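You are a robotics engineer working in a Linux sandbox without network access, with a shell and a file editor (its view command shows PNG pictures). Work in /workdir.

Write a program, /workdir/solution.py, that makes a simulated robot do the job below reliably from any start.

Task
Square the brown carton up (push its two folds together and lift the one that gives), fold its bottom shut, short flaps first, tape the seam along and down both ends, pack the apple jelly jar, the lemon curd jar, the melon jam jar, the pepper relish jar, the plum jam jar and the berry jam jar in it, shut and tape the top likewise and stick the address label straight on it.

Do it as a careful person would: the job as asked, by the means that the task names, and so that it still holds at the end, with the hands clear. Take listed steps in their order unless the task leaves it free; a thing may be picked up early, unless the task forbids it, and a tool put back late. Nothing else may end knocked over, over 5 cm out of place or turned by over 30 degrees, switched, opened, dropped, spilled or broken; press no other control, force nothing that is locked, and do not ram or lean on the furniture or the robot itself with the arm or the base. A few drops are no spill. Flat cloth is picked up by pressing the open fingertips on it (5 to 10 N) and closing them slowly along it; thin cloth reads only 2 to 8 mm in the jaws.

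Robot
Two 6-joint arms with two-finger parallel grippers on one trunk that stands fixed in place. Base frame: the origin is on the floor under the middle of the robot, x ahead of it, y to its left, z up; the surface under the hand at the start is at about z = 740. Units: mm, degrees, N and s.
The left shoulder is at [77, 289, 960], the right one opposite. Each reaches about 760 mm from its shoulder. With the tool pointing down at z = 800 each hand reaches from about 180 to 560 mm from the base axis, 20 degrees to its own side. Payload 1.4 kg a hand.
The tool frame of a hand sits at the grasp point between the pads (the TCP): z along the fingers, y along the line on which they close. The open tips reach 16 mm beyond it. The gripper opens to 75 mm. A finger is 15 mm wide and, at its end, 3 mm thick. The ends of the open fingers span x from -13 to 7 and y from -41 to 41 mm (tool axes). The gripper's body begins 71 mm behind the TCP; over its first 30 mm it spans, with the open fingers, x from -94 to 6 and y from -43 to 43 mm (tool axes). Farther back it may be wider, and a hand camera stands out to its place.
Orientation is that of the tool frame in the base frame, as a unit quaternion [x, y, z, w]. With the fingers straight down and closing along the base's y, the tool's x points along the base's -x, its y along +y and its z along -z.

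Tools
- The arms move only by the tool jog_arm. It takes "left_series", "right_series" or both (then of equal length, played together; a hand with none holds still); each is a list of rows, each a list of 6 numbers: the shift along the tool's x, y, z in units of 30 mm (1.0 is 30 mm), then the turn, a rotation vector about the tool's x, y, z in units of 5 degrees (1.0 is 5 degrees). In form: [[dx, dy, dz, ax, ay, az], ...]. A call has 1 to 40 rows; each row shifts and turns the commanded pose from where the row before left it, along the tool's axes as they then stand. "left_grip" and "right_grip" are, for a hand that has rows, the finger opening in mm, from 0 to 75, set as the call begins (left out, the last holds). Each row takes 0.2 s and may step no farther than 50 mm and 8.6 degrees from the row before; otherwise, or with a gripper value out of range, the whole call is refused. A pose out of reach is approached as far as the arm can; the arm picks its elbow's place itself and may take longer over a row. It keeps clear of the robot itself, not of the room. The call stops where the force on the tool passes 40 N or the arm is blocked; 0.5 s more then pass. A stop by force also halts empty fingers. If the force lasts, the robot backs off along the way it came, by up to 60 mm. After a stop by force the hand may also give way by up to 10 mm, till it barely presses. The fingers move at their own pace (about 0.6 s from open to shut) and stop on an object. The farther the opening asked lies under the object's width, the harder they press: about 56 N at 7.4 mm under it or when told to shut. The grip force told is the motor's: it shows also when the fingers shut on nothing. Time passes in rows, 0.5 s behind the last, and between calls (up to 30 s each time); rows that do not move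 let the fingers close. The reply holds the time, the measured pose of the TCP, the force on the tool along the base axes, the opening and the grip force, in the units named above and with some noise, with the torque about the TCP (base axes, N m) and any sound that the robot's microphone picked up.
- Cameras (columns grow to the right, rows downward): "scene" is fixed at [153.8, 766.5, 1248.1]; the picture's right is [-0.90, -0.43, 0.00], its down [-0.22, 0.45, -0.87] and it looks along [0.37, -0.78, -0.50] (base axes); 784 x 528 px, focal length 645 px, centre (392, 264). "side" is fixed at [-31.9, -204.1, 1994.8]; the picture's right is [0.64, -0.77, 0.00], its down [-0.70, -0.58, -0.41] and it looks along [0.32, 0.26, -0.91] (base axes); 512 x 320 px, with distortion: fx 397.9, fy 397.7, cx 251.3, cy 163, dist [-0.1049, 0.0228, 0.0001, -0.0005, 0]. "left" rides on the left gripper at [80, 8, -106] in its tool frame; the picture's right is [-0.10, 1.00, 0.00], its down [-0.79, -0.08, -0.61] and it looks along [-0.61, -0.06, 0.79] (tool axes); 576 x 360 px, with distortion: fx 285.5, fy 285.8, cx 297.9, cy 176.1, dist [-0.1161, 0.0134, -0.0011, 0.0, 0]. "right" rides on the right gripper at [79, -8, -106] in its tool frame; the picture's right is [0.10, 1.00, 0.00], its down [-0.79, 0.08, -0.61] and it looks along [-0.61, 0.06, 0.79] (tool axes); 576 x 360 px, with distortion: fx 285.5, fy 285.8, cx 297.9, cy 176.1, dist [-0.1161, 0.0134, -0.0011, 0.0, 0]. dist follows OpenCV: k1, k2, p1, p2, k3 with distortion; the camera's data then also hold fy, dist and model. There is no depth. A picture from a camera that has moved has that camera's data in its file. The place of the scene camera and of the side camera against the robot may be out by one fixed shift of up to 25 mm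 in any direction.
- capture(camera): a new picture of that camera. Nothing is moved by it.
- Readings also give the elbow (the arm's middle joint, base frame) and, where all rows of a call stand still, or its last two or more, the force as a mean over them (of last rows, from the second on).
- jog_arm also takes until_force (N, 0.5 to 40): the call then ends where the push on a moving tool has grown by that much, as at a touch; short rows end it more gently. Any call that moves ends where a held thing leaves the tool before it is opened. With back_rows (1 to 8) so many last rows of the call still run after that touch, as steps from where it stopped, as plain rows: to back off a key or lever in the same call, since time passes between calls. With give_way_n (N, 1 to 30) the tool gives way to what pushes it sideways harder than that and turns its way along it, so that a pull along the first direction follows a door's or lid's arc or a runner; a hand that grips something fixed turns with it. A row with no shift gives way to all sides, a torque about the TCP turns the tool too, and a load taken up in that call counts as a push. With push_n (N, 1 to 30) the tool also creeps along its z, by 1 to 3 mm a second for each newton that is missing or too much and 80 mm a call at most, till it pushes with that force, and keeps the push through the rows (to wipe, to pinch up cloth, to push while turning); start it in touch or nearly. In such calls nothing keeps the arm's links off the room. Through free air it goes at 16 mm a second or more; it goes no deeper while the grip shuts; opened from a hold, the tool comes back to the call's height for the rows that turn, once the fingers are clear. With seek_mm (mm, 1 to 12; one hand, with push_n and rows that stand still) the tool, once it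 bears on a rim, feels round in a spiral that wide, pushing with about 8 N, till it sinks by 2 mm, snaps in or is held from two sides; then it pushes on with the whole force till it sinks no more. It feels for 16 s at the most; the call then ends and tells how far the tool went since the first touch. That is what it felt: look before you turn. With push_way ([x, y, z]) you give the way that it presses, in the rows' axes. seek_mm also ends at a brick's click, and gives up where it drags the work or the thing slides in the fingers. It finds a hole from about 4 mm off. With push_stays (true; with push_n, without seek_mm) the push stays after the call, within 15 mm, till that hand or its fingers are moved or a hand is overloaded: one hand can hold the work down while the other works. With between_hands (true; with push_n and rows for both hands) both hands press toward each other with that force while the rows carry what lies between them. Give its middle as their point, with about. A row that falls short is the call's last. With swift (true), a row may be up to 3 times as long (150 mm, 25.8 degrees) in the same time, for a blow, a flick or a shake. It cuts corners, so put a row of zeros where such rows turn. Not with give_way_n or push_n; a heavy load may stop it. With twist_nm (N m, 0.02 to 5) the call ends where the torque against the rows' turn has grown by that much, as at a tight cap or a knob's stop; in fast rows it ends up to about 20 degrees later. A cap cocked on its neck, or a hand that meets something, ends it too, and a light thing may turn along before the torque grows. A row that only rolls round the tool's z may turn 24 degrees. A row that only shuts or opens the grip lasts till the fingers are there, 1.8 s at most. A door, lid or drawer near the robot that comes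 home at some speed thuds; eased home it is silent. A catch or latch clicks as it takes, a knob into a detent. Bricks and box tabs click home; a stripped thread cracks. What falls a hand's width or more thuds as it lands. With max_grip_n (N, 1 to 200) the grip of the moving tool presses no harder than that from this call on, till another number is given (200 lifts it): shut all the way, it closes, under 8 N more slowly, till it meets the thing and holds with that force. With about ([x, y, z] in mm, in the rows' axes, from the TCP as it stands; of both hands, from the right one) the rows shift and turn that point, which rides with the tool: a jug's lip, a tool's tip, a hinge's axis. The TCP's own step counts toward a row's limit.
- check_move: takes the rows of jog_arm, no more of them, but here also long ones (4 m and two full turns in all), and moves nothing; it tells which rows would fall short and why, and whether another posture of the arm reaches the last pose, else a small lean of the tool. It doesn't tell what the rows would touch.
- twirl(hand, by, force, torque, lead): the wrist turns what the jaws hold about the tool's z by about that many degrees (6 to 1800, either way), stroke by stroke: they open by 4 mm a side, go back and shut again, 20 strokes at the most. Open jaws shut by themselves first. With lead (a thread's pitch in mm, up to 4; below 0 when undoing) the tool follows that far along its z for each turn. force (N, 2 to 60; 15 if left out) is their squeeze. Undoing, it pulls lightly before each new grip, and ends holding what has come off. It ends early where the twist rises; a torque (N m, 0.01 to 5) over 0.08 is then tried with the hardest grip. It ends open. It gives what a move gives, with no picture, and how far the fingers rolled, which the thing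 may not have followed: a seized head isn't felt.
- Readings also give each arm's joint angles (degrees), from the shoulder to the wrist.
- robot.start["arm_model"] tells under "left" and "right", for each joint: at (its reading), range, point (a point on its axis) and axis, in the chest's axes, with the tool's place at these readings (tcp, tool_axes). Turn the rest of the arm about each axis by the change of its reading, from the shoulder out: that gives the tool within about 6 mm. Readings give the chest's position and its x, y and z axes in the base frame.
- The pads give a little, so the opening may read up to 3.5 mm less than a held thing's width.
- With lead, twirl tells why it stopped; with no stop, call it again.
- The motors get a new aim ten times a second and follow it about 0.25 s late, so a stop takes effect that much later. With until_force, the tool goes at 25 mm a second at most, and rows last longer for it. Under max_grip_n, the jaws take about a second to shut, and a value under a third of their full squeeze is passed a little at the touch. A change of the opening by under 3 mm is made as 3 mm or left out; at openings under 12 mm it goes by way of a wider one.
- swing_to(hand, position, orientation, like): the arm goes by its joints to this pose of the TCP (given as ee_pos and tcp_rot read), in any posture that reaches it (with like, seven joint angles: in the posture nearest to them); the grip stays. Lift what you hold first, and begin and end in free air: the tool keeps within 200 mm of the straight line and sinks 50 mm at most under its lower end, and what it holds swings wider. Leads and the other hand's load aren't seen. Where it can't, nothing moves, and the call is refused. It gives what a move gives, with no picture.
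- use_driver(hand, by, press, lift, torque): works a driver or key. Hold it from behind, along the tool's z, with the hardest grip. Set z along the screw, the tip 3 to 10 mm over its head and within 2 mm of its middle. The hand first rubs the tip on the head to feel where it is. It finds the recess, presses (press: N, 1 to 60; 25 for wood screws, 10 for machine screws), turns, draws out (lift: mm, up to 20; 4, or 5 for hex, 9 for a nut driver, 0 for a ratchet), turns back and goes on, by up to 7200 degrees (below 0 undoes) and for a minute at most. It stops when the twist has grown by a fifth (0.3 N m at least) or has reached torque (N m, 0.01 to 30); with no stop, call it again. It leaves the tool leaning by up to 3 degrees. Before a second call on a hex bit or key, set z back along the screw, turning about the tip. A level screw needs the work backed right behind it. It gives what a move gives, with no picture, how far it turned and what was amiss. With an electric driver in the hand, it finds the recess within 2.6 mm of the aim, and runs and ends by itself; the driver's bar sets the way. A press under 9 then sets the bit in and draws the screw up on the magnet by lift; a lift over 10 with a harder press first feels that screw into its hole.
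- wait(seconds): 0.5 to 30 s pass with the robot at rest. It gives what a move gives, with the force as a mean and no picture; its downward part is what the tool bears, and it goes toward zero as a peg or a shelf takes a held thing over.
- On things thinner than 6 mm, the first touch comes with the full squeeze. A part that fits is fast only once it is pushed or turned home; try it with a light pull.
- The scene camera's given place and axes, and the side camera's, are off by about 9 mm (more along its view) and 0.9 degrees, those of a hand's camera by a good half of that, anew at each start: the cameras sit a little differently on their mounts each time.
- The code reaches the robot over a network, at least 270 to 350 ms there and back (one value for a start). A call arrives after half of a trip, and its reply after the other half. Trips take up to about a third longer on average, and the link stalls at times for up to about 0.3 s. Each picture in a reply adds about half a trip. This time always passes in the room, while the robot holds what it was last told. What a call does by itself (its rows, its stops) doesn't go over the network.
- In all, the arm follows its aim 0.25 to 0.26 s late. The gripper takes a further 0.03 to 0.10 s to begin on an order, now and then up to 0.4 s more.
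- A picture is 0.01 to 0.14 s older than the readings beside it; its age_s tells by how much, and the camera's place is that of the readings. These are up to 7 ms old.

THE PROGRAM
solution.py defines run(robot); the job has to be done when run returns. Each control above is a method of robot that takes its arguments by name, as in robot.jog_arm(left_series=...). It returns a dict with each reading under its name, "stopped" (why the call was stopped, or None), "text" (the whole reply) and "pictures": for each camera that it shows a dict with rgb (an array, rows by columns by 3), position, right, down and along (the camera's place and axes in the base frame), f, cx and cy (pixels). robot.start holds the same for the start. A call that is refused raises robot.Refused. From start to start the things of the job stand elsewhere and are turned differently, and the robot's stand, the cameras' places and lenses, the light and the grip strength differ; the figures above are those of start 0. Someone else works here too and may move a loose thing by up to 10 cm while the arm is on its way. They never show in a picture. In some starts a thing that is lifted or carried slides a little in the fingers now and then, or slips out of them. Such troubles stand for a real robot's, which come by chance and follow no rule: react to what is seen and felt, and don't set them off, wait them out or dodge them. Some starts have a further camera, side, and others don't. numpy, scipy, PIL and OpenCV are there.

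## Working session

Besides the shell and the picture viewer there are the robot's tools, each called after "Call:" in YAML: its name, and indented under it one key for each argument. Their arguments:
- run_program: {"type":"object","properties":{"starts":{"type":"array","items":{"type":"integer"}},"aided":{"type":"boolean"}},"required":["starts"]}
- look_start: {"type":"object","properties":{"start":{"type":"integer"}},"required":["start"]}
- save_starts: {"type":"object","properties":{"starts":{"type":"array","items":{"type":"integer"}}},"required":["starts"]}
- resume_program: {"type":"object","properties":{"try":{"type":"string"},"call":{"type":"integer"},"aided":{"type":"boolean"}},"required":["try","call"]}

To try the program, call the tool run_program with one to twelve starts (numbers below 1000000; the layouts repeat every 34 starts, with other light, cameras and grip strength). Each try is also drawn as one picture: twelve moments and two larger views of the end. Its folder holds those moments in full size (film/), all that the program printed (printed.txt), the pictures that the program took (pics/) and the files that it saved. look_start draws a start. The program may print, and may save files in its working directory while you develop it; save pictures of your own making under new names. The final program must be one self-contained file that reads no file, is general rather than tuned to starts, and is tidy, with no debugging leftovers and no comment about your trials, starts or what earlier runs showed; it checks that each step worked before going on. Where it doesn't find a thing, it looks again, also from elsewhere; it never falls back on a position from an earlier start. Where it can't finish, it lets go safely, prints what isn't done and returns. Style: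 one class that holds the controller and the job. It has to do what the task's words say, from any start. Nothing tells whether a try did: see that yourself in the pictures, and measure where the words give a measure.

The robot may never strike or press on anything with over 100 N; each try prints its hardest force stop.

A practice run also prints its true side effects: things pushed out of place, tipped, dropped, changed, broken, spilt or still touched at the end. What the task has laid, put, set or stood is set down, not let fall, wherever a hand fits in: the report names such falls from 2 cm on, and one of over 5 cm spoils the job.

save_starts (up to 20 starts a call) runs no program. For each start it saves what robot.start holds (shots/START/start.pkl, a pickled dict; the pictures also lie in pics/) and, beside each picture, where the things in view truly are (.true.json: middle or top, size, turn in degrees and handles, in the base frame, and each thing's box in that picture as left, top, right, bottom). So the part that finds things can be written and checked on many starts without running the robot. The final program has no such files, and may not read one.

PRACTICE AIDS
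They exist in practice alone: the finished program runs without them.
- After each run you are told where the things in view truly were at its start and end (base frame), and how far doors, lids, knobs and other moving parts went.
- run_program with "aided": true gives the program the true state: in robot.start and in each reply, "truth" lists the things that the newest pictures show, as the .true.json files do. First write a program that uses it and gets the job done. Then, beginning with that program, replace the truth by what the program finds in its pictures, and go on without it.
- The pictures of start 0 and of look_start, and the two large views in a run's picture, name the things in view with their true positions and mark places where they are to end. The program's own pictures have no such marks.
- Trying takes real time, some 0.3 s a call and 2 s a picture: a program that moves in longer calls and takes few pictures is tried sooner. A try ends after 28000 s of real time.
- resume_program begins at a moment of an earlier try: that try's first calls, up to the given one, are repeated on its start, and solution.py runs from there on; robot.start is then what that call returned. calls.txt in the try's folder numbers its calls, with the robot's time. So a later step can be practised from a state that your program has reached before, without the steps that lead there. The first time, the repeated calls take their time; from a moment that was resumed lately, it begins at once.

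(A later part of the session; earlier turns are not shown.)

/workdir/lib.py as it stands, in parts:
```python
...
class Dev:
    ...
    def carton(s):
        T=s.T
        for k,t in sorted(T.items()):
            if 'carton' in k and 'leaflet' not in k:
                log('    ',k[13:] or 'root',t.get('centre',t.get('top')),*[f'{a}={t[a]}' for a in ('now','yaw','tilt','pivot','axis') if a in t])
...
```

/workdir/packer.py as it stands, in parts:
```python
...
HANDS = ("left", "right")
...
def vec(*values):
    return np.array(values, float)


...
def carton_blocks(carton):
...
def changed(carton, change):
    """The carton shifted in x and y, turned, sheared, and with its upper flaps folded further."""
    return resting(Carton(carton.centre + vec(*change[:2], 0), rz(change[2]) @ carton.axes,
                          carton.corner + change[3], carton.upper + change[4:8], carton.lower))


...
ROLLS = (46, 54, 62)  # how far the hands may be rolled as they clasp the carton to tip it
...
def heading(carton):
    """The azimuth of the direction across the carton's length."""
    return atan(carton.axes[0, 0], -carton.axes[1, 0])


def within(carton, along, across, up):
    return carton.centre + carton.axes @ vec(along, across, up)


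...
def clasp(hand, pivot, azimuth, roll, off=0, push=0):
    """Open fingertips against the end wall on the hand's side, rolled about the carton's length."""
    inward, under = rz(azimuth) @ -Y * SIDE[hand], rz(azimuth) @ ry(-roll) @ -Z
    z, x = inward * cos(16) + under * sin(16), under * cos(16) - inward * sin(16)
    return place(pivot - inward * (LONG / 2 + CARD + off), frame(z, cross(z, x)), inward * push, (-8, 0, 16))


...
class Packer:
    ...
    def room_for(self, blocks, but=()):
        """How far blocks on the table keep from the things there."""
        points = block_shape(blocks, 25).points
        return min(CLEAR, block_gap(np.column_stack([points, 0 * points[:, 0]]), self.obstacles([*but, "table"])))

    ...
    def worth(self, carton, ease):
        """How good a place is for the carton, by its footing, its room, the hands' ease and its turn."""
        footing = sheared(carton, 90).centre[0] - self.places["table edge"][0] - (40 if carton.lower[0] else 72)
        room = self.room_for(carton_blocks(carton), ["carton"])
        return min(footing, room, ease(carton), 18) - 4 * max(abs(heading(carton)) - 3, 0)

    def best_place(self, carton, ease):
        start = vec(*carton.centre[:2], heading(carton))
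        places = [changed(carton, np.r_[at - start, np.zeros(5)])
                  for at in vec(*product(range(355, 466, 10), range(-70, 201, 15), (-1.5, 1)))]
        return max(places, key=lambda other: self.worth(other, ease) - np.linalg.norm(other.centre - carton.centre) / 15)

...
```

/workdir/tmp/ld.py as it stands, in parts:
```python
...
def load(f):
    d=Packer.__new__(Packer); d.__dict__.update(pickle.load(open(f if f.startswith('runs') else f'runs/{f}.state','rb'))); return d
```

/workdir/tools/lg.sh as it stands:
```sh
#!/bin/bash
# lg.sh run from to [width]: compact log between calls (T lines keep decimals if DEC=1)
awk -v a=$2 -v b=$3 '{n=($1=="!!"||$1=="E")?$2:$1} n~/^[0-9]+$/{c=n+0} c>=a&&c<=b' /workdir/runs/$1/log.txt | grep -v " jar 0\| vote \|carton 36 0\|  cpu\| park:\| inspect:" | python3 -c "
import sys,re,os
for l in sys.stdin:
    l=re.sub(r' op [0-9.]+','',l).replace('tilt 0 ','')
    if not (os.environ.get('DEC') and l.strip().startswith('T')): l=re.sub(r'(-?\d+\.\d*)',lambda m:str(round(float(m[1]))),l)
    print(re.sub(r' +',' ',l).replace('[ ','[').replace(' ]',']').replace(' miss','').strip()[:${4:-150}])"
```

```bash
cd /workdir; cat src/40_motion.py; cat src/60_jars.py
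```

```text
class Packer:
    """The controller of both arms and the packing job."""

    class Failed(Exception):
        """A step that could not be done."""

    def __init__(self, robot):
        self.robot = robot
        self.reading = robot.start
        self.error = {h: np.zeros(len(ARM_SPREAD)) for h in HANDS}
        self.error["scene"] = np.zeros(6)
        self.load = {h: (0.0, NONE) for h in HANDS}
        self.sense = {h: np.zeros(6) for h in HANDS}
        self.trim = {h: np.zeros(6) for h in HANDS}
        self.holding = self.taken = None
        self.carried = {h: np.zeros((0, 4)) for h in HANDS}
        self.places, self.parking, self.packed, self.sounds = {"clutter": NONE}, {}, [], []
        self.carton = self.gun_home = None
        self.gains = {camera: white_balance(robot.start["pictures"][camera]["rgb"]) for camera in self.error}
        self.aim, self.meant, self.way, self.seat = {}, {}, {}, {}
        for hand in HANDS:
            self.resync(hand)
            (p, R), (eye, axes) = self.pose(hand), camera_pose(robot.start["pictures"][hand])
            self.seat[hand] = (R.T @ (eye - p), R.T @ axes)

    def note(self, *words):
        pass

    def require(self, condition, otherwise):
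        if not condition:
            raise self.Failed(otherwise)

    # ------------------------------------------------------------ where the hands are

    def joints(self, hand):
        R = Rotation.from_quat(self.reading[hand + "_tcp_rot"]).as_matrix()
        return inverse(hand, np.array(self.reading[hand + "_ee_pos"]), R)[0]

    def opening(self, hand):
        return self.reading[hand + "_opening"]

    def burden(self, hand, q, force=NONE, at=TIP):
        """Joint torques for what the hand carries and for the force that it exerts."""
        weight, centre = self.load[hand]
        return torques(hand, q, weight * Z, centre) + torques(hand, q, force, at)

    def links(self, hand, q):
        """The angles of the links when the motors read q."""
        way = self.way.get(hand, Way(NONE, DOWN))
        return q + droop(hand, q, self.burden(hand, q, way.force, way.at)) - PLAY * self.sense[hand]

    def pose(self, hand):
        """The TCP's true pose, as far as it is known."""
        return true_pose(hand, self.links(hand, self.joints(hand)), self.error[hand])

    def point(self, hand, at=TIP):
        p, R = self.pose(hand)
        return p + R @ at

    def resync(self, hand):
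        """After a call that fell short the arm's aim is where it stands."""
        self.aim[hand] = self.meant[hand] = self.joints(hand)
        self.trim[hand] = np.zeros(6)
        self.way.pop(hand, None)
        self.way[hand] = Way(*self.pose(hand))

    def anchor(self, hand):
        """Give an arm a fresh aim where it stands, whatever it was last told."""
        self.resync(hand)
        aim = self.aims_along(hand, [self.way[hand]])[0]
        p, R = forward(hand, aim)
        with suppress(self.robot.Refused):
            self.reading = self.robot.swing_to(hand=hand, position=p.tolist(), like=list(self.reading[hand + "_joint angles"]),
                                               orientation=Rotation.from_matrix(R).as_quat().tolist())
            self.aim[hand] = aim

    def solve(self, hand, way):
        """The joint readings at which the hand truly is at a way point."""
        q = true_inverse(hand, way.p, way.R, self.error[hand])
        return q - droop(hand, q, self.burden(hand, q, way.force, way.at))

    # ------------------------------------------------------------ moving

    def aims_along(self, hand, ways):
        """Joint aims that make up for the arm's give and friction along a path."""
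        aims = []
        for way in ways:
            q = self.solve(hand, way)
            step = (q - self.meant[hand]) / 0.25
            self.sense[hand] = np.clip(self.sense[hand] + step, -1, 1)
            self.meant[hand], self.way[hand] = q, way
            lead = GIVE * self.burden(hand, q, way.force, way.at) + (FRICTION + PLAY) * self.sense[hand]
            aims.append(q + lead + self.trim[hand])
        return aims

    def rows(self, hand, start, aims):
        p, R = forward(hand, start)
        rows = []
        for q in aims:
            p1, R1 = forward(hand, q)
            rows.append(np.r_[R.T @ (p1 - p) / 30, turn_of(R.T @ R1) / 5])
            p, R = p1, R1
        return np.array(rows)

    def play(self, aims, grip=None, rest=1, **options):
        """Run series of joint aims; fails where the robot stops or stays well short."""
        series = {h: [self.aim[h]] for h in aims}
        for k in range(max(len(a) for a in aims.values()) + rest):
            goal = {h: np.clip(a[min(k, len(a) - 1)], LOW + 0.5, HIGH - 0.5) for h, a in aims.items()}
            sizes = np.array([self.rows(h, series[h][-1], [goal[h]])[0] for h in aims])
            shift, swing = np.linalg.norm(sizes.reshape(-1, 2, 3), axis=2).max(0) * (30, 5)
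            count = 1 + int(max(shift / 45, swing / 8))
            for h in aims:
                series[h] += list(np.linspace(series[h][-1], goal[h], count + 1)[1:])
        for first in range(1, min(map(len, series.values())), 40):
            call = {h + "_grip": float(opening) for h, opening in (grip or {}).items()}
            for h in aims:
                part = series[h][first:first + 40]
                call[h + "_series"] = self.rows(h, self.aim[h], part).tolist()
                self.aim[h] = part[-1]
            self.reading = self.robot.jog_arm(**call, **options)
            self.sounds += re.findall(r"\w+", " ".join(re.findall(r"heard: (.*)", self.reading["text"])))
            why = self.reading["stopped"] or ""
            if "held thing left" in why and not self.holding:
                first += int(re.search(r"row (\d+)", why)[1]) - 1
                rest_of_way = {h: series[h][first:] if h in aims else [self.aim[h]] for h in HANDS}
                self.aim = {h: self.joints(h) for h in HANDS}
                return self.play(rest_of_way, grip, 0)
            if why:
                for h in HANDS:
                    self.resync(h)
                raise self.Failed(why)
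        if "out of reach" in self.reading["text"]:
            self.require(all(np.linalg.norm(self.miss(h)) < 28 for h in aims), "a place was out of reach")

    def move(self, paths, step=20, swing=5, **options):
        """Take one hand or both along straight pieces through way points, in step."""
        fine = {h: [self.way[h]] for h in paths}
        for k in range(max(len(p) for p in paths.values())):
            legs = {h: (fine[h][-1], p[min(k, len(p) - 1)]) for h, p in paths.items()}
            count = 1 + int(max(max(np.linalg.norm(b.p - a.p) / step,
                                    np.linalg.norm(turn_of(a.R.T @ b.R)) / swing,
                                    np.linalg.norm(b.force - a.force) / 3) for a, b in legs.values()))
            for h, (a, b) in legs.items():
                fine[h] += [blend(a, b, (i + 1) / count) for i in range(count)]
        self.play({h: self.aims_along(h, fine[h][1:]) for h in paths}, **options)

    def settle(self, *hands):
        """Bring hands in free air the last millimetres to their way points."""
        for near_enough in (2, 2.5, 7):
            aims = {}
            for h in hands:
                off = np.linalg.norm(self.miss(h))
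                self.require(off < 28, f"the {h} hand is held up")
                if off < near_enough:
                    continue
                short = np.clip(self.meant[h] + PLAY * self.sense[h] - self.joints(h), -5, 5)
                short[np.abs(short) < 0.12] = 0
                sense = np.where(short == 0, self.sense[h], np.sign(short))
                self.trim[h] = np.clip(self.trim[h] + 0.4 * short, -3, 3)
                aims[h] = [self.aim[h] + short + 0.8 * FRICTION * (sense - self.sense[h])]
                self.sense[h] = sense
            if not aims:
                break
            self.play(aims, rest=2)

    def go(self, hand, *ways, grip=None, exact=False, **options):
        self.move({hand: ways}, grip=None if grip is None else {hand: grip}, rest=2 if exact else 1, **options)
        if exact:
            self.settle(hand)

    def grip(self, hand, opening, **options):
        self.play({hand: [self.aim[hand]]}, grip={hand: opening}, rest=3, **options)
        return self.opening(hand)

    def rest(self, hand):
        self.play({hand: [self.aim[hand]]}, rest=1)

    def heard(self, *kinds):
        """The sounds of these kinds since this was last asked."""
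        sounds, self.sounds = self.sounds, []
        return [sound for sound in sounds if sound in kinds]

    def shifted(self, hand, by):
        return self.way[hand]._replace(p=self.way[hand].p + by, force=NONE)

    def miss(self, hand):
        """From where the hand is meant to be to where it is."""
        way = self.way[hand]
        return self.point(hand, way.at) - way.p - way.R @ way.at

    def feel(self, ways, tries=2):
        """Press hands on surfaces with their way points' forces; gives how far beyond these the surfaces lie."""
        depths = dict.fromkeys(ways, 0.0)
        for _ in range(tries):
            self.move({h: [w._replace(p=w.p + unit(w.force) * depths[h])] for h, w in ways.items()}, step=5, rest=2)
            depths = {h: depths[h] + self.miss(h) @ unit(w.force) for h, w in ways.items()}
        return depths

    # ------------------------------------------------------------ keeping clear

    def reach(self, hand, way):
        """The arm's posture at a way point, and how many degrees it keeps from its limits."""
        return inverse(hand, way.p - self.error[hand][FOOT], way.R)

    def posture(self, hand):
        return self.reach(hand, self.way[hand])[0]

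    def arm(self, hand, q, balls):
        return arm_balls(hand, q, balls) + (*self.error[hand][FOOT], 0)

    def arm_now(self, hand):
        return self.arm(hand, self.posture(hand), self.balls(hand))

    def balls(self, hand, opening=None):
        opening = self.opening(hand) if opening is None else opening
        return np.vstack([hand_balls(hand, opening), self.carried[hand]])

    def obstacles(self, but=()):
        things = {name: placed_blocks(KINDS[name].solid, vec(x, y, 0), rz(yaw)) for name, (x, y, yaw) in self.places.items()}
        things.update(table=[TABLE_TOP], carton=carton_blocks(self.carton) if self.carton else [])
        return stacked(ROBOT_BODY + [b for name, blocks in things.items() if name not in but for b in blocks])

    def clearance(self, hand, opening=None, but=()):
        """A function that tells how far a posture of the arm keeps from everything else."""
        other = OTHER[hand]
        balls, beside, blocks = self.balls(hand, opening), self.arm_now(other), self.obstacles([*but, self.holding])

        def clearance(q):
            arm = self.arm(hand, q, balls)
            return min(np.inf if other in but else gap(arm, beside),
                       gap(arm[:len(balls)], arm[-4:]), block_gap(arm[:-3], blocks))
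        return clearance

    def room(self, hand, opening, but=()):
        """A function that tells how much room, in reach and among things, a hand has at way points."""
        clearance = self.clearance(hand, opening, [*but, OTHER[hand]])

        def room(*ways):
            postures, margins = zip(*(self.reach(hand, way) for way in ways))
            reach = min(margins)
            return min(CLEAR, 2 * reach, *(map(clearance, postures) if reach > 0 else ())) + min(reach, 30) / 20
        return room

    def room_for(self, blocks, but=()):
        """How far blocks on the table keep from the things there."""
        points = block_shape(blocks, 25).points
        return min(CLEAR, block_gap(np.column_stack([points, 0 * points[:, 0]]), self.obstacles([*but, "table"])))

    def travel(self, hand, way, grip=None, exact=False):
        """Take a hand to a way point round whatever is known to be in the way."""
        goal, margin = self.reach(hand, way)
        self.require(margin > -5, f"the {hand} hand cannot reach its place")
        above = [self.reach(hand, raised(backed(end, back), up)) for end in (self.way[hand], way)
                 for up, back in ((40, 0), (90, 0), (150, 0), (220, 0), (0, 50), (40, 50), (90, 100))]
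        clearance = self.clearance(hand, max(self.opening(hand), grip or 0))
        path = route(self.posture(hand), goal, clearance, [q for q, left in above if left > -20])
        self.require(path is not None, f"there is no free way for the {hand} hand")
        ways = []
        for a, b in zip(path, path[1:]):
            count = 1 + int(np.abs(b - a) @ vec(1, 1, 1, 0.6, 0.6, 0.6) / 8)
            poses = [forward(hand, q) for q in np.linspace(a, b, count + 1)[[*range(1, count + 1), count]]]
            ways += [Way(p + self.error[hand][FOOT], R) for p, R in poses]
        self.play({hand: self.aims_along(hand, ways[:-2] + [way])}, rest=2 if exact else 1,
                  grip=None if grip is None else {hand: grip})
        if exact:
            self.settle(hand)


    # ------------------------------------------------------------ carrying

    def take(self, hand, name, widths, weight=0, centre=NONE, balls=()):
        """Shut the fingers on a thing whose width lies between two, and from now on reckon with its load."""
        self.require(np.linalg.norm(self.miss(hand)) < 13, f"the {hand} hand's fingers did not get about the {name}")
        opening = self.grip(hand, max(widths[0] - 5, 0), max_grip_n=200)
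        self.require(widths[0] < opening < widths[1], f"the {hand} hand missed the {name}")
        self.holding, self.load[hand], self.carried[hand] = name, (weight, centre), np.reshape(balls, (-1, 4))
        self.taken = hand, self.way[hand], opening

    def release(self, hand, opening):
        self.holding, self.load[hand], self.carried[hand] = None, (0.0, NONE), np.zeros((0, 4))
        self.grip(hand, opening, max_grip_n=200)

    def set_down(self, hand, way):
        """Lower what is held till something bears it, and no longer press on it."""
        self.go(hand, raised(way, 8), step=10)
        self.load[hand] = (0.0, NONE)
        self.go(hand, raised(way, -2), step=5)
        if self.miss(hand)[2] > 5:
            self.go(hand, raised(self.way[hand], self.miss(hand)[2] - 3))

    def bring_down(self, hand, way):
        """Carry what is held to a place on the table. If it has swung down in the fingers, a looser grip lets it swing back."""
        self.travel(hand, raised(way, 20))
        if self.miss(hand)[2] > 12:
            self.grip(hand, 0, max_grip_n=5)
            self.rest(hand)
        self.settle(hand)
        self.set_down(hand, way)

    def strokes(self, hand, name, path, contact, opening):
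        """Ways for fingertips to go with a point of a thing through places (x, y, yaw), each as far as
        it can, the longest first. Open fingers turn with the thing."""
        room, strokes = self.room(hand, opening, [name, "table"]), []
        for azimuth, tilt in product(range(-180, 180, 20), (0, 15, 28)):
            ways = (place(at * (1, 1, 0) + rz(at[2]) @ contact, lean(azimuth + at[2] * bool(opening), tilt)) for at in path)
            strokes.append(list(takewhile(lambda way: room(way, raised(way, 50)) > 8, ways)))
        return sorted(filter(len, strokes), key=lambda ways: -len(ways) - room(ways[0], ways[-1]) / 10)[:12]

    def slide(self, name, path, top, span, weight):
        """Press on top of a thing and slide it along a path: with both hands, span apart, if they
        can, else with one. Gives the place reached."""
        path = np.array(list(takewhile(lambda at: abs(at[2] - path[0, 2]) < 64, path)))
        across = rz(-(path[0, 2] + path[-1, 2]) / 2) @ Y * span / 2

        def length(pair):
            """For how many steps two strokes keep the arms apart, and a little more the wider apart they are."""
            gaps = (gap(*(self.arm(h, self.reach(h, way)[0], hand_balls(h, 0)) for h, way in zip(HANDS, ways))) for ways in zip(*pair))
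            gaps = list(takewhile(lambda apart: apart > 22, gaps))
            return len(gaps) + min([*gaps, 45]) / 50
        pair = max(product(*(self.strokes(h, name, path, Z * top + across * SIDE[h], 0) for h in HANDS)), key=length, default=())
        if length(pair) >= min(len(path), 6):
            strokes, opening = {hand: ways[:int(length(pair))] for hand, ways in zip(HANDS, pair)}, 0
        else:
            singles = [(hand, ways) for hand, offset in product(HANDS, (NONE, X, -X, Y, -Y))
                       for ways in self.strokes(hand, name, path, Z * top + offset * span / 4, 75)[:1]]
            self.require(singles, "cannot slide the carton")
            strokes, opening = dict([max(singles, key=lambda single: len(single[1]))]), 75
        for hand in sorted(HANDS, key=lambda h: -np.linalg.norm(self.way[h].p - self.parking[h].p)):
            self.travel(hand, raised(strokes[hand][0], 45) if hand in strokes else self.parking[hand], grip=opening)
        self.settle(*strokes)
        depths = self.feel({hand: ways[0]._replace(force=-5 * Z) for hand, ways in strokes.items()})
        self.require(max(map(abs, depths.values())) < 11, "the fingers did not come down on the carton")
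        press, drag = (8 + weight / 2) / len(strokes), (8 + 1.5 * weight) / 4 / len(strokes)

        def dragging(hand, way, toward):
            return raised(way, -depths[hand])._replace(force=unit(toward * (1, 1, 0) + 0.5 * Z) * (drag, drag, 0) - press * Z)
        self.move({hand: [dragging(hand, b, b.p - a.p) for a, b in zip(ways[:1] + ways, ways)]
                   for hand, ways in strokes.items()}, step=16, rest=2)
        for _ in range(2):
            short = {h: (ways[-1].p + ways[-1].R @ TIP - self.point(h)) * (1, 1, 0) for h, ways in strokes.items()}
            self.move({h: [dragging(h, raised(self.shifted(h, 0.7 * by), depths[h]), by)] for h, by in short.items()}, rest=2)
        self.move({hand: [self.shifted(hand, NONE), self.shifted(hand, 50 * Z)] for hand in strokes})
        return path[min(map(len, strokes.values())) - 1]

    # ------------------------------------------------------------ the jars

    def jar_hold(self, hand, name, spot, tilt, height):
        """The roomiest way to hold a jar that stands on a spot, with its room."""
        room = self.room(hand, WIDE, [name])
        ways = [on_jar(spot, azimuth, tilt, height) for azimuth in range(-180, 180, 10)]
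        return max(((room(way, over(way), raised(way, 60)), way) for way in ways), key=lambda result: result[0])

    def pick_jar(self, hand, name, tilt, height):
        self.approach(hand, name, lambda spot: over(self.jar_hold(hand, name, spot, tilt, height)[1]), WIDE)
        way = place(vec(*self.places[name][:2], height), self.way[hand].R, at=self.way[hand].at)
        self.go(hand, over(way, 0.7), over(way, 0.42), step=10, exact=True)
        self.go(hand, way, step=6, exact=True)
        middle = way.at + way.R.T @ Z * ((TABLE + JAR_TOP) / 2 - height)
        self.take(hand, name, (45, 55), JAR_WEIGHT, middle, [*middle, 33])
        self.go(hand, raised(way, 25), step=10)

    def free_spots(self, name, xs, ys):
        """Spots on the table where a jar has room, those nearest to the right arm first."""
        obstacles, edge = self.obstacles([name, "table"]), self.places["table edge"][0]
        return sorted((vec(x, y, 0) for y, x in product(ys, xs)
                       if x > edge + 42 and block_gap(vec([x, y, JAR_TOP, 26]), obstacles) > 22), key=stretch)

    def jar_move(self, name):
        """A hand, a tilt and a way point that bring a jar aside, or else nearer; None if there is none."""
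        first, count = max(self.places["table edge"][0] + 45, 280), len(self.jars_in_the_way())
        aside = self.free_spots(name, first + np.arange(3) * 84, ASIDE - np.arange(5) * 84)
        aside = aside[:count][::-1] + aside[count:count + 2]
        nearer = [spot for spot in self.free_spots(name, range(420, 601, 45), range(-300, 1, 50))
                  if stretch(spot) < stretch(self.places[name]) - 30]
        for least, (hand, spots) in product((6, 0, -6), (("right", aside), ("right", nearer), ("left", nearer))):
            tilts = [tilt for tilt in (10, 25, 40, -15, 50, 56, 63, 65)
                     if self.jar_hold(hand, name, self.places[name], tilt, CARRY_HEIGHT)[0] > least]
            for spot, tilt in product(spots, tilts):
                room, way = self.jar_hold(hand, name, spot, tilt, CARRY_HEIGHT)
                if room > least:
                    return hand, tilt, way
        return None

    def jars_in_the_way(self):
        names = [name for name in JAR_HUES if self.places[name][1] > ASIDE + 25]
        return sorted(names, key=lambda name: stretch(self.places[name]))

    def clear_table(self):
        """Stand the jars at the side, and fetch those behind the carton once that has been drawn nearer."""
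        for _ in range(14):
            waiting = self.jars_in_the_way()
            if not waiting:
                return
            name, move = next(((name, move) for name in waiting if (move := self.jar_move(name))), (None, None))
            if not move:
                self.slide_flat(self.turning_room)
                self.require(any(map(self.jar_move, waiting)), f"cannot reach the {waiting[0]}")
                continue
            hand, tilt, way = move
            self.park(OTHER[hand])
            self.pick_jar(hand, name, tilt, CARRY_HEIGHT)
            self.travel(hand, raised(way, 25))
            self.set_down(hand, way)
            self.places[name] = vec(*(way.p + way.R @ way.at)[:2], 0)
            self.release(hand, 64)
            self.go(hand, over(way))
            if not self.locate(name, self.look(hand), 24):
                self.seek(hand, name)
        raise self.Failed("the jars do not stay aside")

    def pack(self):
        for slot in SLOTS[len(self.packed):]:
            name = max((name for name in JAR_HUES if name not in self.packed), key=lambda name: stretch(self.places[name]) / 50
                       + min(self.jar_hold("right", name, self.places[name], slot.tilt, slot.hold)[0], 6))
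            self.shift(self.packing_ease)
            self.pick_jar("right", name, slot.tilt, slot.hold)
            above, entry, *inside, down = into_slot(self.carton, slot)
            self.travel("right", above)
            self.go("right", entry, exact=True)
            self.go("right", *inside, step=10, exact=True)
            self.set_down("right", down)
            self.packed.append(name)
            del self.places[name]
            self.release("right", 60)
            self.go("right", *inside[::-1], entry, above, step=10)
```

```bash
cd /workdir; for s in 6 8 11 13 14 15 16 19 22 23; do echo "# $s"; tools/lg.sh 126_start$s 150 330 200 | grep -E "square_up:1809|follow" | cut -c1-120; done
```

```text
# 6
212 square_up:1809 l [493 140 746] [-4 -1 0] r [400 -206 751] [-9 -3 0]
213 follow:1819 l [493 139 746] [-3 0 -1] r [414 -205 807] [4 -8 -3]
214 follow:1819 l [493 139 746] [-3 0 0] r [414 -202 809] [4 -6 -1]
215 follow:1819 l [492 136 747] [-5 -3 0] r [411 -196 816] [3 7 7]
217 follow:1819 l [489 136 757] [-8 -5 -2] r [450 -46 898] [3 8 10]
# 8
204 square_up:1809 l [453 236 745] [-3 4 0] r [458 -124 755] [-3 -1 0]
205 follow:1819 l [453 236 747] [-3 0 1] r [466 -118 808] [5 -5 -6]
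206 follow:1819 l [453 236 747] [-3 0 2] r [465 -114 812] [4 -2 -2]
208 follow:1819 l [455 233 756] [-1 -4 -2] r [459 46 902] [0 10 9]
# 11
274 square_up:1809 l [455 194 749] [-3 -2 2] r [465 -162 750] [-3 -3 0]
275 follow:1819 l [460 193 750] [2 -1 3] r [474 -158 805] [6 -8 -4]
276 follow:1819 l [459 191 751] [1 -3 4] r [471 -151 810] [3 -1 1]
278 follow:1819 l [452 188 756] [-6 -7 -3] r [463 7 896] [-1 9 8]
# 13
232 square_up:1809 l [409 250 748] [-5 -1 1] r [417 -108 753] [2 -3 0]
233 follow:1819 l [412 250 748] [-2 -1 1] r [418 -103 808] [3 -6 -4]
234 follow:1819 l [412 250 748] [-2 -1 1] r [419 -100 811] [4 -4 -1]
235 follow:1819 l [414 236 758] [0 -2 -1] r [417 47 902] [2 8 11]
# 14
215 square_up:1809 l [453 238 747] [-4 -1 2] r [454 -123 752] [-2 -6 0]
216 follow:1819 l [453 237 746] [-3 -1 1] r [464 -118 810] [8 -7 -1]
217 follow:1819 l [453 237 746] [-3 -1 1] r [464 -117 812] [8 -6 0]
218 follow:1819 l [452 234 746] [-4 -4 1] r [458 -107 823] [2 11 12]
220 follow:1819 l [454 236 757] [-2 -2 0] r [455 46 902] [-1 9 12]
# 15
252 square_up:1809 l [455 162 751] [0 1 2] r [459 -196 752] [-1 -2 0]
253 follow:1819 l [460 162 753] [5 0 4] r [462 -191 807] [2 -6 -4]
254 follow:1819 l [459 159 753] [4 -3 4] r [460 -185 812] [0 0 1]
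256 follow:1819 l [447 160 758] [-8 -3 -3] r [457 -28 898] [0 8 7]
# 16
230 square_up:1809 l [446 280 745] [-4 0 0] r [448 -77 751] [-4 -2 0]
231 follow:1819 l [449 280 746] [-1 -1 1] r [456 -73 801] [4 -8 -9]
232 follow:1819 l [447 278 746] [-3 -2 0] r [458 -67 809] [6 -2 -1]
233 follow:1819 l [442 234 752] [-8 -4 -5] r [453 49 899] [2 9 10]
# 19
236 square_up:1809 l [438 243 748] [-4 1 1] r [457 -117 752] [-2 -4 0]
237 follow:1819 l [440 242 750] [-2 -1 2] r [462 -112 805] [3 -7 -6]
238 follow:1819 l [440 241 750] [-2 -2 2] r [459 -107 810] [1 -2 -1]
239 follow:1819 l [439 235 759] [-4 -4 0] r [450 46 899] [-1 8 9]
# 22
208 square_up:1809 l [444 293 747] [-5 0 0] r [447 -67 753] [-3 -4 0]
209 follow:1819 l [445 291 748] [-3 -2 0] r [453 -63 804] [3 -8 -7]
210 follow:1819 l [445 291 747] [-4 -2 0] r [454 -59 809] [4 -4 -3]
211 follow:1819 l [442 235 755] [-6 -4 -4] r [452 47 900] [2 9 10]
# 23
206 square_up:1809 l [453 243 744] [-4 1 0] r [456 -116 754] [-1 -1 0]
207 follow:1819 l [452 242 744] [-4 -1 0] r [466 -110 808] [8 -6 -5]
208 follow:1819 l [452 241 745] [-4 -2 0] r [464 -102 816] [7 1 3]
209 follow:1819 l [455 235 754] [-2 -5 -2] r [459 51 904] [2 10 12]
```

```bash
cd /workdir; tools/lg.sh 126_start9 75 210 200 | cut -c1-160 | grep -v "^.*clear_table:165[5-8]" | head -110
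```

```text
76 table edge 0 0
76 leaflet 1 1
76 gun 1 1
76 label 1 1
gauge [9 0 0] app[-1 1 0] lem[0 -1 0] mel[0 1 0] pep[0 1 0] plu[0 0 0] ber[0 -1 0] gun[4 -2 4] lab[0 0 0] fla[0 0 0]
{'flat': array([485, 206 , 2]), 'table edge': array([350, 0 , 0]), 'leaflet': array([850, 267 , 7]), 'gun': array([596, 476, 8]), 'label': array([742, -96, 2])}
T end [485 206 747] yaw 2 corner 2 bb=0 fb=0 ft=0 lb=0 lt=0
MARK 1 call 78 t 219
== 1 move the jars aside
80 approach:1487 r [418 -118 855] [1 2 1]
81 approach:1487 r [416 -120 854] [-2 1 0]
82 locate lemon curd 24 True [419 -124 0] moved [-2 2 0] err [-2 2 0]
83 pick_jar:1608 r [419 -122 808] [1 -1 -1]
84 pick_jar:1609 r [419 -125 776] [0 -1 0]
85 take:1526 r [419 -125 775] [0 -1 0]
85 take right lemon curd 50 [0 -1 0]
86 pick_jar:1612 r [419 -126 801] [0 -2 1]
87 clear_table:1654 r [396 -668 808] [1 -6 8]
88 set_down:1537 r [395 -667 789] [0 -5 6]
89 set_down:1539 r [393 -664 777] [-2 -2 4]
90 release:1533 r [393 -665 777] [-2 -3 4]
92 locate lemon curd 24 True [394 -665 0] moved [-2 -3 0] err [-1 0 0]
94 approach:1487 r [375 -35 852] [-3 2 -3]
95 approach:1487 r [378 -38 852] [0 -1 -2]
96 approach:1487 r [376 -40 854] [-2 -3 0]
97 locate berry jam 24 True [380 -39 0] moved [-3 2 0] err [-3 1 0]
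98 pick_jar:1608 r [380 -38 811] [3 -1 3]
99 pick_jar:1608 r [379 -40 809] [1 -2 0]
100 pick_jar:1609 r [380 -38 775] [0 1 0]
101 take:1526 r [380 -39 774] [0 0 -1]
101 take right berry jam 50 [0 0 -1]
102 pick_jar:1612 r [380 -38 801] [0 1 1]
103 clear_table:1654 r [482 -500 810] [3 -6 10]
104 set_down:1537 r [480 -498 787] [1 -4 4]
105 set_down:1539 r [476 -496 774] [-3 -2 1]
106 release:1533 r [476 -497 775] [-3 -3 2]
108 locate berry jam 24 True [476 -497 0] moved [-3 -3 0] err [-4 0 0]
110 approach:1487 r [498 -49 861] [-4 6 6]
111 approach:1487 r [503 -57 853] [1 -2 -1]
112 approach:1487 r [502 -56 856] [0 -1 1]
113 locate melon jam 24 True [505 -55 0] moved [-3 -3 0] err [-3 -2 0]
114 pick_jar:1608 r [505 -57 809] [3 -1 0]
115 pick_jar:1608 r [502 -59 808] [-1 -3 0]
116 pick_jar:1608 r [503 -58 806] [1 -2 -3]
117 pick_jar:1609 r [506 -56 774] [1 -1 -1]
118 take:1526 r [506 -55 774] [1 -1 -1]
118 take right melon jam 50 [1 -1 -2]
119 pick_jar:1612 r [504 -55 796] [-1 -1 -4]
120 clear_table:1654 r [390 -583 806] [-5 -5 6]
121 set_down:1537 r [391 -584 788] [-4 -6 5]
122 set_down:1539 r [388 -581 776] [-7 -3 2]
123 release:1533 r [387 -582 776] [-8 -4 3]
125 locate melon jam 24 True [388 -581 0] moved [-8 -3 0] err [-1 1 0]
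127 approach:1487 r [623 -184 850] [1 2 4]
128 approach:1487 r [622 -186 843] [0 0 -2]
129 locate pepper relish 24 True [641 -187 0] moved [-7 -5 0] err [-7 -4 0]
130 pick_jar:1608 r [631 -190 806] [1 -1 1]
131 pick_jar:1609 r [641 -188 776] [0 -1 1]
132 take:1526 r [642 -188 776] [1 -1 1]
132 take right pepper relish 50 [0 -1 -1]
133 pick_jar:1612 r [645 -187 799] [4 -1 -1]
134 clear_table:1654 r [479 -412 798] [0 -2 -2]
135 set_down:1537 r [479 -414 787] [0 -4 4]
136 set_down:1539 r [476 -414 777] [-3 -4 4]
137 release:1533 r [477 -413 778] [-2 -3 4]
139 locate pepper relish 24 True [476 -415 0] moved [-3 -5 0] err [-4 3 0]
141 approach:1487 r [586 -48 846] [-2 0 0]
142 locate plum jam 24 True [598 -32 0] moved [-3 -7 0] err [-3 -7 0]
143 pick_jar:1608 r [592 -42 806] [-1 -1 2]
144 pick_jar:1608 r [593 -41 806] [1 0 1]
145 pick_jar:1609 r [599 -33 776] [1 0 0]
146 take:1526 r [600 -32 776] [2 0 1]
146 take right plum jam 50 [1 0 -1]
147 pick_jar:1612 r [602 -32 797] [4 1 -3]
148 clear_table:1654 r [396 -497 801] [0 -3 1]
149 set_down:1537 r [395 -496 784] [0 -2 0]
150 set_down:1539 r [392 -495 777] [-3 -1 4]
151 release:1533 r [388 -493 767] [-7 1 -6]
153 locate plum jam 24 True [392 -497 0] moved [-3 -3 0] err [-5 0 0]
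155 approach:1487 l [738 110 837] [1 -3 5]
156 approach:1487 l [739 110 837] [2 -4 5]
157 approach:1487 l [737 113 833] [0 0 1]
158 locate apple jelly 24 True [756 104 0] moved [-12 9 0] err [-14 10 0]
159 approach:1487 l [726 131 828] [-2 4 -4]
160 approach:1487 l [731 130 838] [3 3 6]
161 approach:1487 l [731 127 839] [3 0 7]
162 approach:1487 l [727 127 831] [-2 0 -1]
163 locate apple jelly 24 True [757 105 0] moved [1 2 0] err [-12 12 0]
164 pick_jar:1608 l [746 116 800] [1 0 1]
165 pick_jar:1609 l [762 104 786] [4 -2 11]
166 pick_jar:1609 l [757 104 776] [-1 -1 1]
167 take:1526 l [757 104 776] [0 -1 1]
167 take left apple jelly 40 [0 -1 1]
167 TROUBLE move the jars aside the left handed the apple jelly
at ['clear_table:1653', 'pick_jar:1611', 'take:1527', 'require:984']
T trouble [485 206 747] yaw 2 tilt 1 corner 2 bt=0 ft=0 lt=0
171 release:1533 l [754 106 778] [0 0 0]
172 withdraw:2240 l [716 134 812] [-6 1 -20]
174 release:1533 r [316 -344 978] [-1 1 1]
== 1 move the jars aside
178 approach:1487 l [727 122 838] [0 -1 4]
179 approach:1487 l [727 122 834] [1 -1 1]
180 locate apple jelly 24 True [757 103 0] moved [0 -2 0] err [-12 9 0]
181 pick_jar:1608 l [745 112 805] [1 1 6]
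182 pick_jar:1608 l [744 111 798] [0 0 -1]
183 pick_jar:1609 l [761 104 785] [4 0 10]
184 pick_jar:1609 l [758 104 775] [0 1 0]
185 take:1526 l [758 104 774] [0 1 0]
185 take left apple jelly 40 [0 1 0]
185 TROUBLE move the jars aside the left handed the apple jelly
```

```bash
cd /workdir; tools/lg.sh 126_start19 428 475 200 | cut -c1-200
```

```text
428 set_down:1539 l [477 436 750] [5 -6 7]
429 set_down:1541 l [475 433 749] [3 -8 2]
430 release:1533 l [468 434 746] [-4 -7 -1]
431 put_gun:1990 l [474 436 821] [2 -5 1]
431 tape ['rip', 'rip'] ['rip', 'rip', 'rip', 'rip', 'rip', 'rip'] ['rip', 'rip', 'rip']
T end [400 -69 866] yaw 2 corner 87 bb=90 fb=90 ft=-1 rb=90
MARK 10 call 433 t 1128
== 10 tip the carton over
E 438 track [400 -68 866] yaw 1 corner 86 [90 90 82 84]
T track [400 -68 866] yaw 2 corner 87 bb=90 fb=90 lb=90 rb=90
439 slide:1581 r [401 -148 967] [0 0 2]
440 slide:1581 l [399 9 969] [1 -4 4]
441 slide:1582 l [398 10 966] [1 -2 0]
442 slide:1582 l [397 12 963] [-1 -1 -2]
443 slide:1583 l [399 18 924] [1 6 4] r [402 -152 925] [0 -4 5]
444 slide:1583 l [395 19 925] [-3 7 1] r [398 -152 926] [-4 -5 1]
444 feel {'left': -5, 'right': -6}
445 slide:1589 l [414 31 925] [-3 6 0] r [409 -142 926] [-4 -6 0]
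446 slide:1593 l [414 30 925] [-5 9 0] r [410 -141 926] [-6 -10 0]
447 slide:1593 l [415 30 925] [-6 12 0] r [410 -141 926] [-8 -14 0]
448 slide:1594 l [421 16 973] [0 -1 -2] r [417 -131 978] [0 -5 2]
E 453 track [419 -56 866] yaw 0 corner 86 [90 90 82 84]
T track [420 -56 866] yaw 0 corner 87 bb=90 fb=90 lb=90 rb=90
454 quarter_turn:2129 l [399 70 866] [-4 0 -1]
454 TROUBLE tip the carton over the right hand cannot reach its place
at ['tip_over:2137', 'quarter_turn:2129', 'travel:1206', 'require:984']
T trouble [420 -56 866] yaw 0 tilt 1 corner 87 bb=90 fb=90 lb=90 lt=0 rb=90
458 release:1533 l [401 72 863] [-3 0 -1]
459 withdraw:2240 l [390 115 904] [-2 0 -1]
460 release:1533 r [366 -90 1042] [-2 0 -2]
461 withdraw:2240 r [364 -114 1081] [0 -2 -2]
== 10 tip the carton over
E 468 track [419 -55 866] yaw 0 corner 86 [90 90 82 84]
T track [420 -56 866] yaw 0 corner 87 bb=90 fb=90 lb=90 rb=90
469 quarter_turn:2129 l [402 71 863] [-2 1 -4]
469 TROUBLE tip the carton over the right hand cannot reach its place
at ['tip_over:2137', 'quarter_turn:2129', 'travel:1206', 'require:984']
T trouble [420 -56 866] yaw 0 tilt 1 corner 87 bb=90 fb=90 lb=90 lt=0 rb=90
473 release:1533 l [403 72 859] [-3 0 -1]
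474 withdraw:2240 l [392 116 900] [-2 1 -2]
475 release:1533 r [376 -87 1042] [0 0 0]
```

```bash
cd /workdir; grep -H "take left" runs/1[12]*_start*/log.txt | grep -v -E "gun|flap|carton" | cut -c1-140 | tail -40; cat tools/fake.py | head -70
```

```text
runs/119_start17/log.txt:   177 take left plum jam 49.5 miss [-1.2  1.3 -1.2]
runs/119_start18/log.txt:   191 take left melon jam 50.0 miss [ 0.4  0.8 -0.8]
runs/119_start5/log.txt:   172 take left plum jam 49.5 miss [-2.  -1.6 -4.2]
runs/122_start17/log.txt:   204 take left plum jam 49.5 miss [-1.8 -1.2 -2.2]
runs/122_start17/log.txt:   243 take left melon jam 39.8 miss [ -5.4  -1.8 -10.5]
runs/122_start5/log.txt:   202 take left plum jam 49.5 miss [-0.6  0.9 -2.2]
runs/126_start13/log.txt:   180 take left plum jam 49.9 miss [ 3.3 -0.1  3.2]
runs/126_start3/log.txt:   193 take left plum jam 48.9 miss [-1.   1.7 -2.4]
runs/126_start9/log.txt:   167 take left apple jelly 40.2 miss [-0.5 -1.3  1.3]
runs/126_start9/log.txt:   185 take left apple jelly 40.2 miss [ 0.4  1.  -0.5]
runs/126_start9/log.txt:   204 take left apple jelly 40.2 miss [ 3.2 -0.5  2.4]
runs/126_start9/log.txt:   226 take left apple jelly 40.2 miss [-9.2  2.  -4. ]
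"""Offline check of the planners: perfect robot, places known."""
import sys,pickle,time,traceback; sys.path.insert(0,'/workdir')
from packer import *
np.set_printoptions(precision=0,suppress=True,linewidth=200)
LAY=pickle.load(open('/workdir/tmp/layouts.pkl','rb'))
class Rb:
    class Refused(Exception): pass
    def __init__(s,st): s.start=st
class Fake(Packer):
    def __init__(s,n,verbose=False):
        s.q={}; s.op={h:75. for h in HANDS}; s.n=n; s.verbose=verbose
        st=pickle.load(open(f'/workdir/shots/{n}/start.pkl','rb')); super().__init__(Rb(st))
        s.rowsum=0; s.calls=0; s.pics=0; s.worst={}
    def joints(s,h):
        return s.q[h] if h in s.q else super().joints(h)
    def pose(s,h): return s.way[h][:2] if h in s.way else super().pose(h)
    def opening(s,h): return s.op[h]
    def low(s,k,v):
        if v<s.worst.get(k,(1e9,))[0]: s.worst[k]=(v,[f.name+':'+str(f.lineno) for f in traceback.extract_stack()[::-1] if f.filename.endswith('packer.py') and f.name not in('move','go','play','aims_along','feel')][:2])
    def aims_along(s,h,ways):
        s.pend=getattr(s,'pend',{}); s.pend[h]=list(ways); return super().aims_along(h,ways)
    def play(s,aims,grip=None,rest=1,**k):
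        s.calls+=1; s.rowsum+=max(map(len,aims.values()))+rest; pend=getattr(s,'pend',{}); s.pend={}
        for h,o in (grip or {}).items(): s.op[h]=o
        for h in aims: s.q[h]=s.meant[h]
        n=max([len(w) for w in pend.values()]+[0])
        for k in range(0,n,2):
            W={h:(pend[h][min(k,len(pend[h])-1)] if h in pend else s.way[h]) for h in HANDS}; A={}
            for h in HANDS:
                q,m=inverse(h,*W[h][:2]); A[h]=arm_balls(h,q,s.balls(h))
                if h in pend:
                    s.low('reach',m)
                    s.low('body',block_gap(A[h][:-3],stacked(ROBOT_BODY)))
                    for name,(x,y,yaw) in s.places.items():
                        if name in(s.holding,'flat','stuck label','table edge',getattr(s,'target',None)): continue
                        s.low(name if name not in JAR_HUES else 'jar',block_gap(A[h][:-3],stacked(placed_blocks(KINDS[name].solid,vec(x,y,0),rz(yaw)))))
            s.low('arms',gap(A['left'],A['right']))
    def settle(s,*h): s.calls+=1; s.rowsum+=3
    def look(s,*c): s.pics+=len(c); return []
    def locate(s,name,views,reach): s.target=name; return True
    def heard(s,*k): return ['rip']*5
    def fitted(s,views,guess,reach): return guess,1.
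    def take(s,hand,name,widths,weight=0,centre=NONE,balls=()):
        width=max(0.3,min(np.mean(widths),widths[0]+5 if widths[0]>5 else 2.6))
        s.op[hand]=width; s.holding,s.load[hand],s.carried[hand]=name,(weight,centre),np.reshape(balls,(-1,4)); s.taken=hand,s.way[hand],width
    def feel(s,ways,tries=2):
        s.move({h:[w] for h,w in ways.items()},step=5); return dict.fromkeys(ways,0.)
    def survey(s):
        s.choose_parking(s.view_of("scene",s.robot.start["pictures"]["scene"])); s.park(*HANDS)
        s.places={k:v.copy() for k,v in LAY[s.n].items()}
def check(n,verbose=False,upto=None):
    d=Fake(n,verbose); out=[]; t0=time.process_time()
    for text,step in d.steps()[:upto]:
        d.worst={}; t=time.process_time(); c=d.calls
        try: step()
        except d.Failed as e:
            out.append(f'   FAILED {text}: {e} '+str([f.name+':'+str(f.lineno) for f in traceback.extract_tb(e.__traceback__)][1:])); break
        finally:
            bad={k:(round(v),w) for k,(v,w) in d.worst.items() if v<{'reach':2,'arms':-3,'body':3}.get(k,3)}
            if bad or verbose: out.append(f'   {text}: cpu {time.process_time()-t:.0f} calls {d.calls-c} {bad} '+(f'carton {d.carton.centre}' if d.carton and verbose else ''))
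    print(n,f'cpu {time.process_time()-t0:.0f} calls {d.calls} rows {d.rowsum} pics {d.pics}',*out,sep='\n',flush=True)
    return d
if __name__=='__main__':
    a=[x for x in sys.argv[1:] if x!='-v']; upto=None
    if a and a[0].startswith('u'): upto=int(a.pop(0)[1:])
    for n in map(int,a): check(n,'-v' in sys.argv,upto)
```

```bash
cd /workdir; cat src/62_placing.py; cat src/55_watching.py
```

```text
    # ------------------------------------------------------------ the carton's place

    def ease(self, carton, needs):
        """How well the hands reach the way points that are needed with the carton in that place."""
        return 1.5 * min(self.reach(hand, way)[1] for hand, way in needs(sheared(carton, 90)))

    def shutting_ease(self, carton):
        square = sheared(carton, 90)
        taping = [self.arm(hand, self.reach(hand, way)[0], hand_balls(hand, 0))
                  for hand, way in zip(HANDS, (rolling(square, 140, 55, 16), on_front_edge(square, 0)))]
        return min(self.ease(carton, shutting_needs), gap(*taping) - 35)

    def packing_ease(self, carton):
        return self.ease(carton, packing_needs)

    def worth(self, carton, ease):
        """How good a place is for the carton, by its footing, its room, the hands' ease and its turn."""
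        footing = sheared(carton, 90).centre[0] - self.places["table edge"][0] - (40 if carton.lower[0] else 72)
        room = self.room_for(carton_blocks(carton), ["carton"])
        return min(footing, room, ease(carton), 18) - 4 * max(abs(heading(carton)) - 3, 0)

    def best_place(self, carton, ease):
        start = vec(*carton.centre[:2], heading(carton))
        places = [changed(carton, np.r_[at - start, np.zeros(5)])
                  for at in vec(*product(range(355, 466, 10), range(-70, 201, 15), (-1.5, 1)))]
        return max(places, key=lambda other: self.worth(other, ease) - np.linalg.norm(other.centre - carton.centre) / 15)

    def better_place(self, ease, enough=9):
        """Where the carton ought to go, or None if it stands well enough."""
        worth = self.worth(self.carton, ease)
        if worth > enough:
            return None
        best = self.best_place(self.carton, ease)
        apart = np.linalg.norm(best.centre - self.carton.centre) + 2 * abs(heading(best) - heading(self.carton))
        return best if self.worth(best, ease) > worth + 6 and apart > 13 else None

    def weight(self):
        return 1.5 + JAR_WEIGHT * len(self.packed)

    def tow(self, hand, goal):
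        """Draw the carton by the front flap, which the hand holds, till it stands like another."""
        way = nip_front(hand, goal)
        pull = unit(way.p - self.way[hand].p + 0.1 * Z) * (1, 1, 0) * self.weight() / 4
        self.go(hand, raised(self.way[hand], 3), raised(way, 3)._replace(force=pull), way, step=8, exact=True)
        self.carton = goal

    def shift(self, ease, enough=9):
        """Look at the squared carton, and bring it to a better place unless it stands well enough."""
        for attempt in range(4):
            self.park("left")
            self.track("right")
            carton, goal = self.carton, self.better_place(ease, enough - 2 * attempt)
            if not goal:
                return
            if carton.axes[2, 2] > 0.9 and carton.upper[FRONT] < 20:
                hand = HANDS[int(carton.centre[1] < 0)]
                self.park(OTHER[hand])
                self.nip(hand, nip_front(hand, carton))
                self.tow(hand, goal)
                self.release(hand, 32)
                self.go(hand, backed(self.way[hand], 50))
            else:
                start, end = (vec(*c.centre[:2], heading(c)) for c in (carton, goal))
                top = carton.centre[2] + np.abs(carton.axes[2]) @ (0, SHORT / 2 + CARD, LONG_HINGE + 2)
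                reached = self.slide("carton", stepped([start, end]), top, 160, self.weight())
                self.carton = changed(carton, np.r_[reached - start, np.zeros(5)])
        raise self.Failed("the carton does not go to its place")

    # ------------------------------------------------------------ following things

    def locate(self, name, views, reach):
        """Look for a thing near where it was; False if it is not there."""
        if name in JAR_HUES:
            seen = self.find_jars(views, self.places[name], reach)
            self.places[name] = seen.get(name, self.places[name])
            return name in seen
        turns = np.arange(-8, 9, 4) if reach < 50 else np.arange(-88, 89, 8)
        return self.find(name, views, self.places[name], reach, turns, 6 if reach < 50 else 12)

    def seek(self, hand, name):
        """Find a thing again, from more and more places."""
        views = []
        for rank in range(4):
            views += self.inspect(hand, vec(*self.places[name][:2], TABLE + 30), rank=rank)
            if any(self.locate(name, views, reach) for reach in (36, 144, 144 + 48 * rank)):
                return
        raise self.Failed(f"cannot find the {name}")

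    def approach(self, hand, name, hover, opening):
        """Bring a hand to hover(place) of a thing, and see from there that the thing is still in that place."""
        for attempt in range(5):
            before = self.places[name]
            self.travel(hand, hover(before), grip=opening, exact=True)
            if not self.locate(name, self.look(hand), 24):
                self.seek(hand, name)
                if attempt and np.linalg.norm(self.places[name][:2] - before[:2]) < 5:
                    return self.travel(hand, hover(self.places[name]), exact=True)
            elif np.linalg.norm(self.places[name][:2] - before[:2]) < 12:
                return
        raise self.Failed(f"the {name} does not stay in its place")

    def fitted(self, views, guess, reach):
        """The carton fitted to its outline in pictures, and the share of the outline that was found."""
        shape, turns = block_shape(carton_blocks(guess)), np.arange(-12, 13, 4) * (1 + reach // 60)
        for shift, _ in peaks(*search(views, card_tone, shape, guess.centre, reach, reach / 6, turns), 1):
            guess = changed(guess, np.r_[shift, np.zeros(5)])
        spread = np.r_[10, 10, 4, 1.5 if guess.corner > 80 else 6, np.where(guess.upper > 0, 8, 4)]
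        change, share = fit(views, card_tone, lambda v: block_shape(carton_blocks(changed(guess, v))),
                            np.zeros(8), spread, (14, 9, 6, 4, 3))
        return changed(guess, change), share

    def track(self, hand, *others):
        """Look at the opened carton with a free hand, and note how it stands: about as it is
        thought to, or as one of the other guesses."""
        views = []
        for rank in range(3):
            views += self.inspect(hand, self.carton.centre, rank=rank) + self.look("scene")[rank > 0:]
            for reach in (36, 120):
                carton, share = max((self.fitted(views, guess, reach) for guess in (self.carton, *others)),
                                    key=lambda result: result[1])
                self.note("carton", reach, share)
                if share > 0.5 - 0.04 * rank:
                    self.carton = carton
                    return
        raise self.Failed("cannot make out how the carton stands")
```

```bash
cd /workdir; cat tmp/ld.py; cat > tmp/t19.py <<'E'
import sys; sys.path.insert(0,'/workdir/tmp')
from ld import *
s=load('126_start19/10_453')
print(s.places, s.carton.centre)
gp=vec(0,-15,0)
ease=lambda carton: 2 * max(s.ease(carton, lambda carton: [(hand, clasp(hand, within(carton, *gp), heading(carton), roll, off)) for hand in HANDS for off in (0, 16)]) for roll in ROLLS)
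c=s.carton
print('edge',s.places['table edge'])
for x in (375,395,405,415,425,435,445):
    row=[]
    for y in (-70,-55,-40,-25,-10,5,20):
        o=changed(c,np.r_[x-c.centre[0],y-c.centre[1],0,np.zeros(5)])
        row.append(f"{ease(o):5.0f}/{s.room_for(carton_blocks(o),['carton']):3.0f}/{s.worth(o,ease):4.0f}")
    print(x,*row)
b=s.best_place(c,ease); print(b.centre, s.worth(b,ease), s.worth(c,ease))
E
python tmp/t19.py
```

```text
import sys,pickle,glob; sys.path.insert(0,'/workdir')
from packer import *
np.set_printoptions(precision=0,suppress=True,linewidth=200)
def load(f):
    d=Packer.__new__(Packer); d.__dict__.update(pickle.load(open(f if f.startswith('runs') else f'runs/{f}.state','rb'))); return d
{'table edge': array([290.,   0.,   1.]), 'leaflet': array([789., 293., -13.]), 'gun': array([532., 415., -39.]), 'label': array([ 667., -140.,    1.]), 'berry jam': array([ 422., -497.,    0.]), 'lemon curd': array([ 420., -413.,    0.]), 'melon jam': array([ 335., -588.,    0.]), 'plum jam': array([ 337., -413.,    0.]), 'pepper relish': array([ 417., -584.,    0.]), 'apple jelly': array([ 338., -494.,    0.])} [419. -56. 866.]
edge [290.   0.   1.]
375   -87/ 25/ -87   -30/ 25/ -30    20/ 25/  13    36/ 25/  13    43/ 25/  13    43/ 25/  13    35/ 25/  13
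395   -72/ 25/ -72   -14/ 25/ -14    27/ 25/  18    36/ 25/  18    43/ 25/  18    43/ 25/  18    36/ 25/  18
405   -65/ 25/ -65    -8/ 25/  -8    29/ 25/  18    36/ 25/  18    43/ 25/  18    43/ 25/  18    36/ 25/  18
415   -58/ 25/ -58    -2/ 25/  -2    29/ 25/  18    37/ 25/  18    43/ 25/  18    43/ 25/  18    36/ 25/  18
425   -52/ 25/ -52     3/ 25/   3    31/ 25/  18    37/ 25/  18    43/ 25/  18    43/ 25/  18    37/ 25/  18
435   -44/ 25/ -44     7/ 25/   7    32/ 25/  18    37/ 25/  18    43/ 25/  18    43/ 25/  18    37/ 25/  18
445   -36/ 25/ -36    12/ 25/  12    32/ 25/  18    37/ 25/  18    43/ 25/  18    43/ 25/  18    37/ 25/  18
[415. -55. 866.] 18 -2.225666169653522
```

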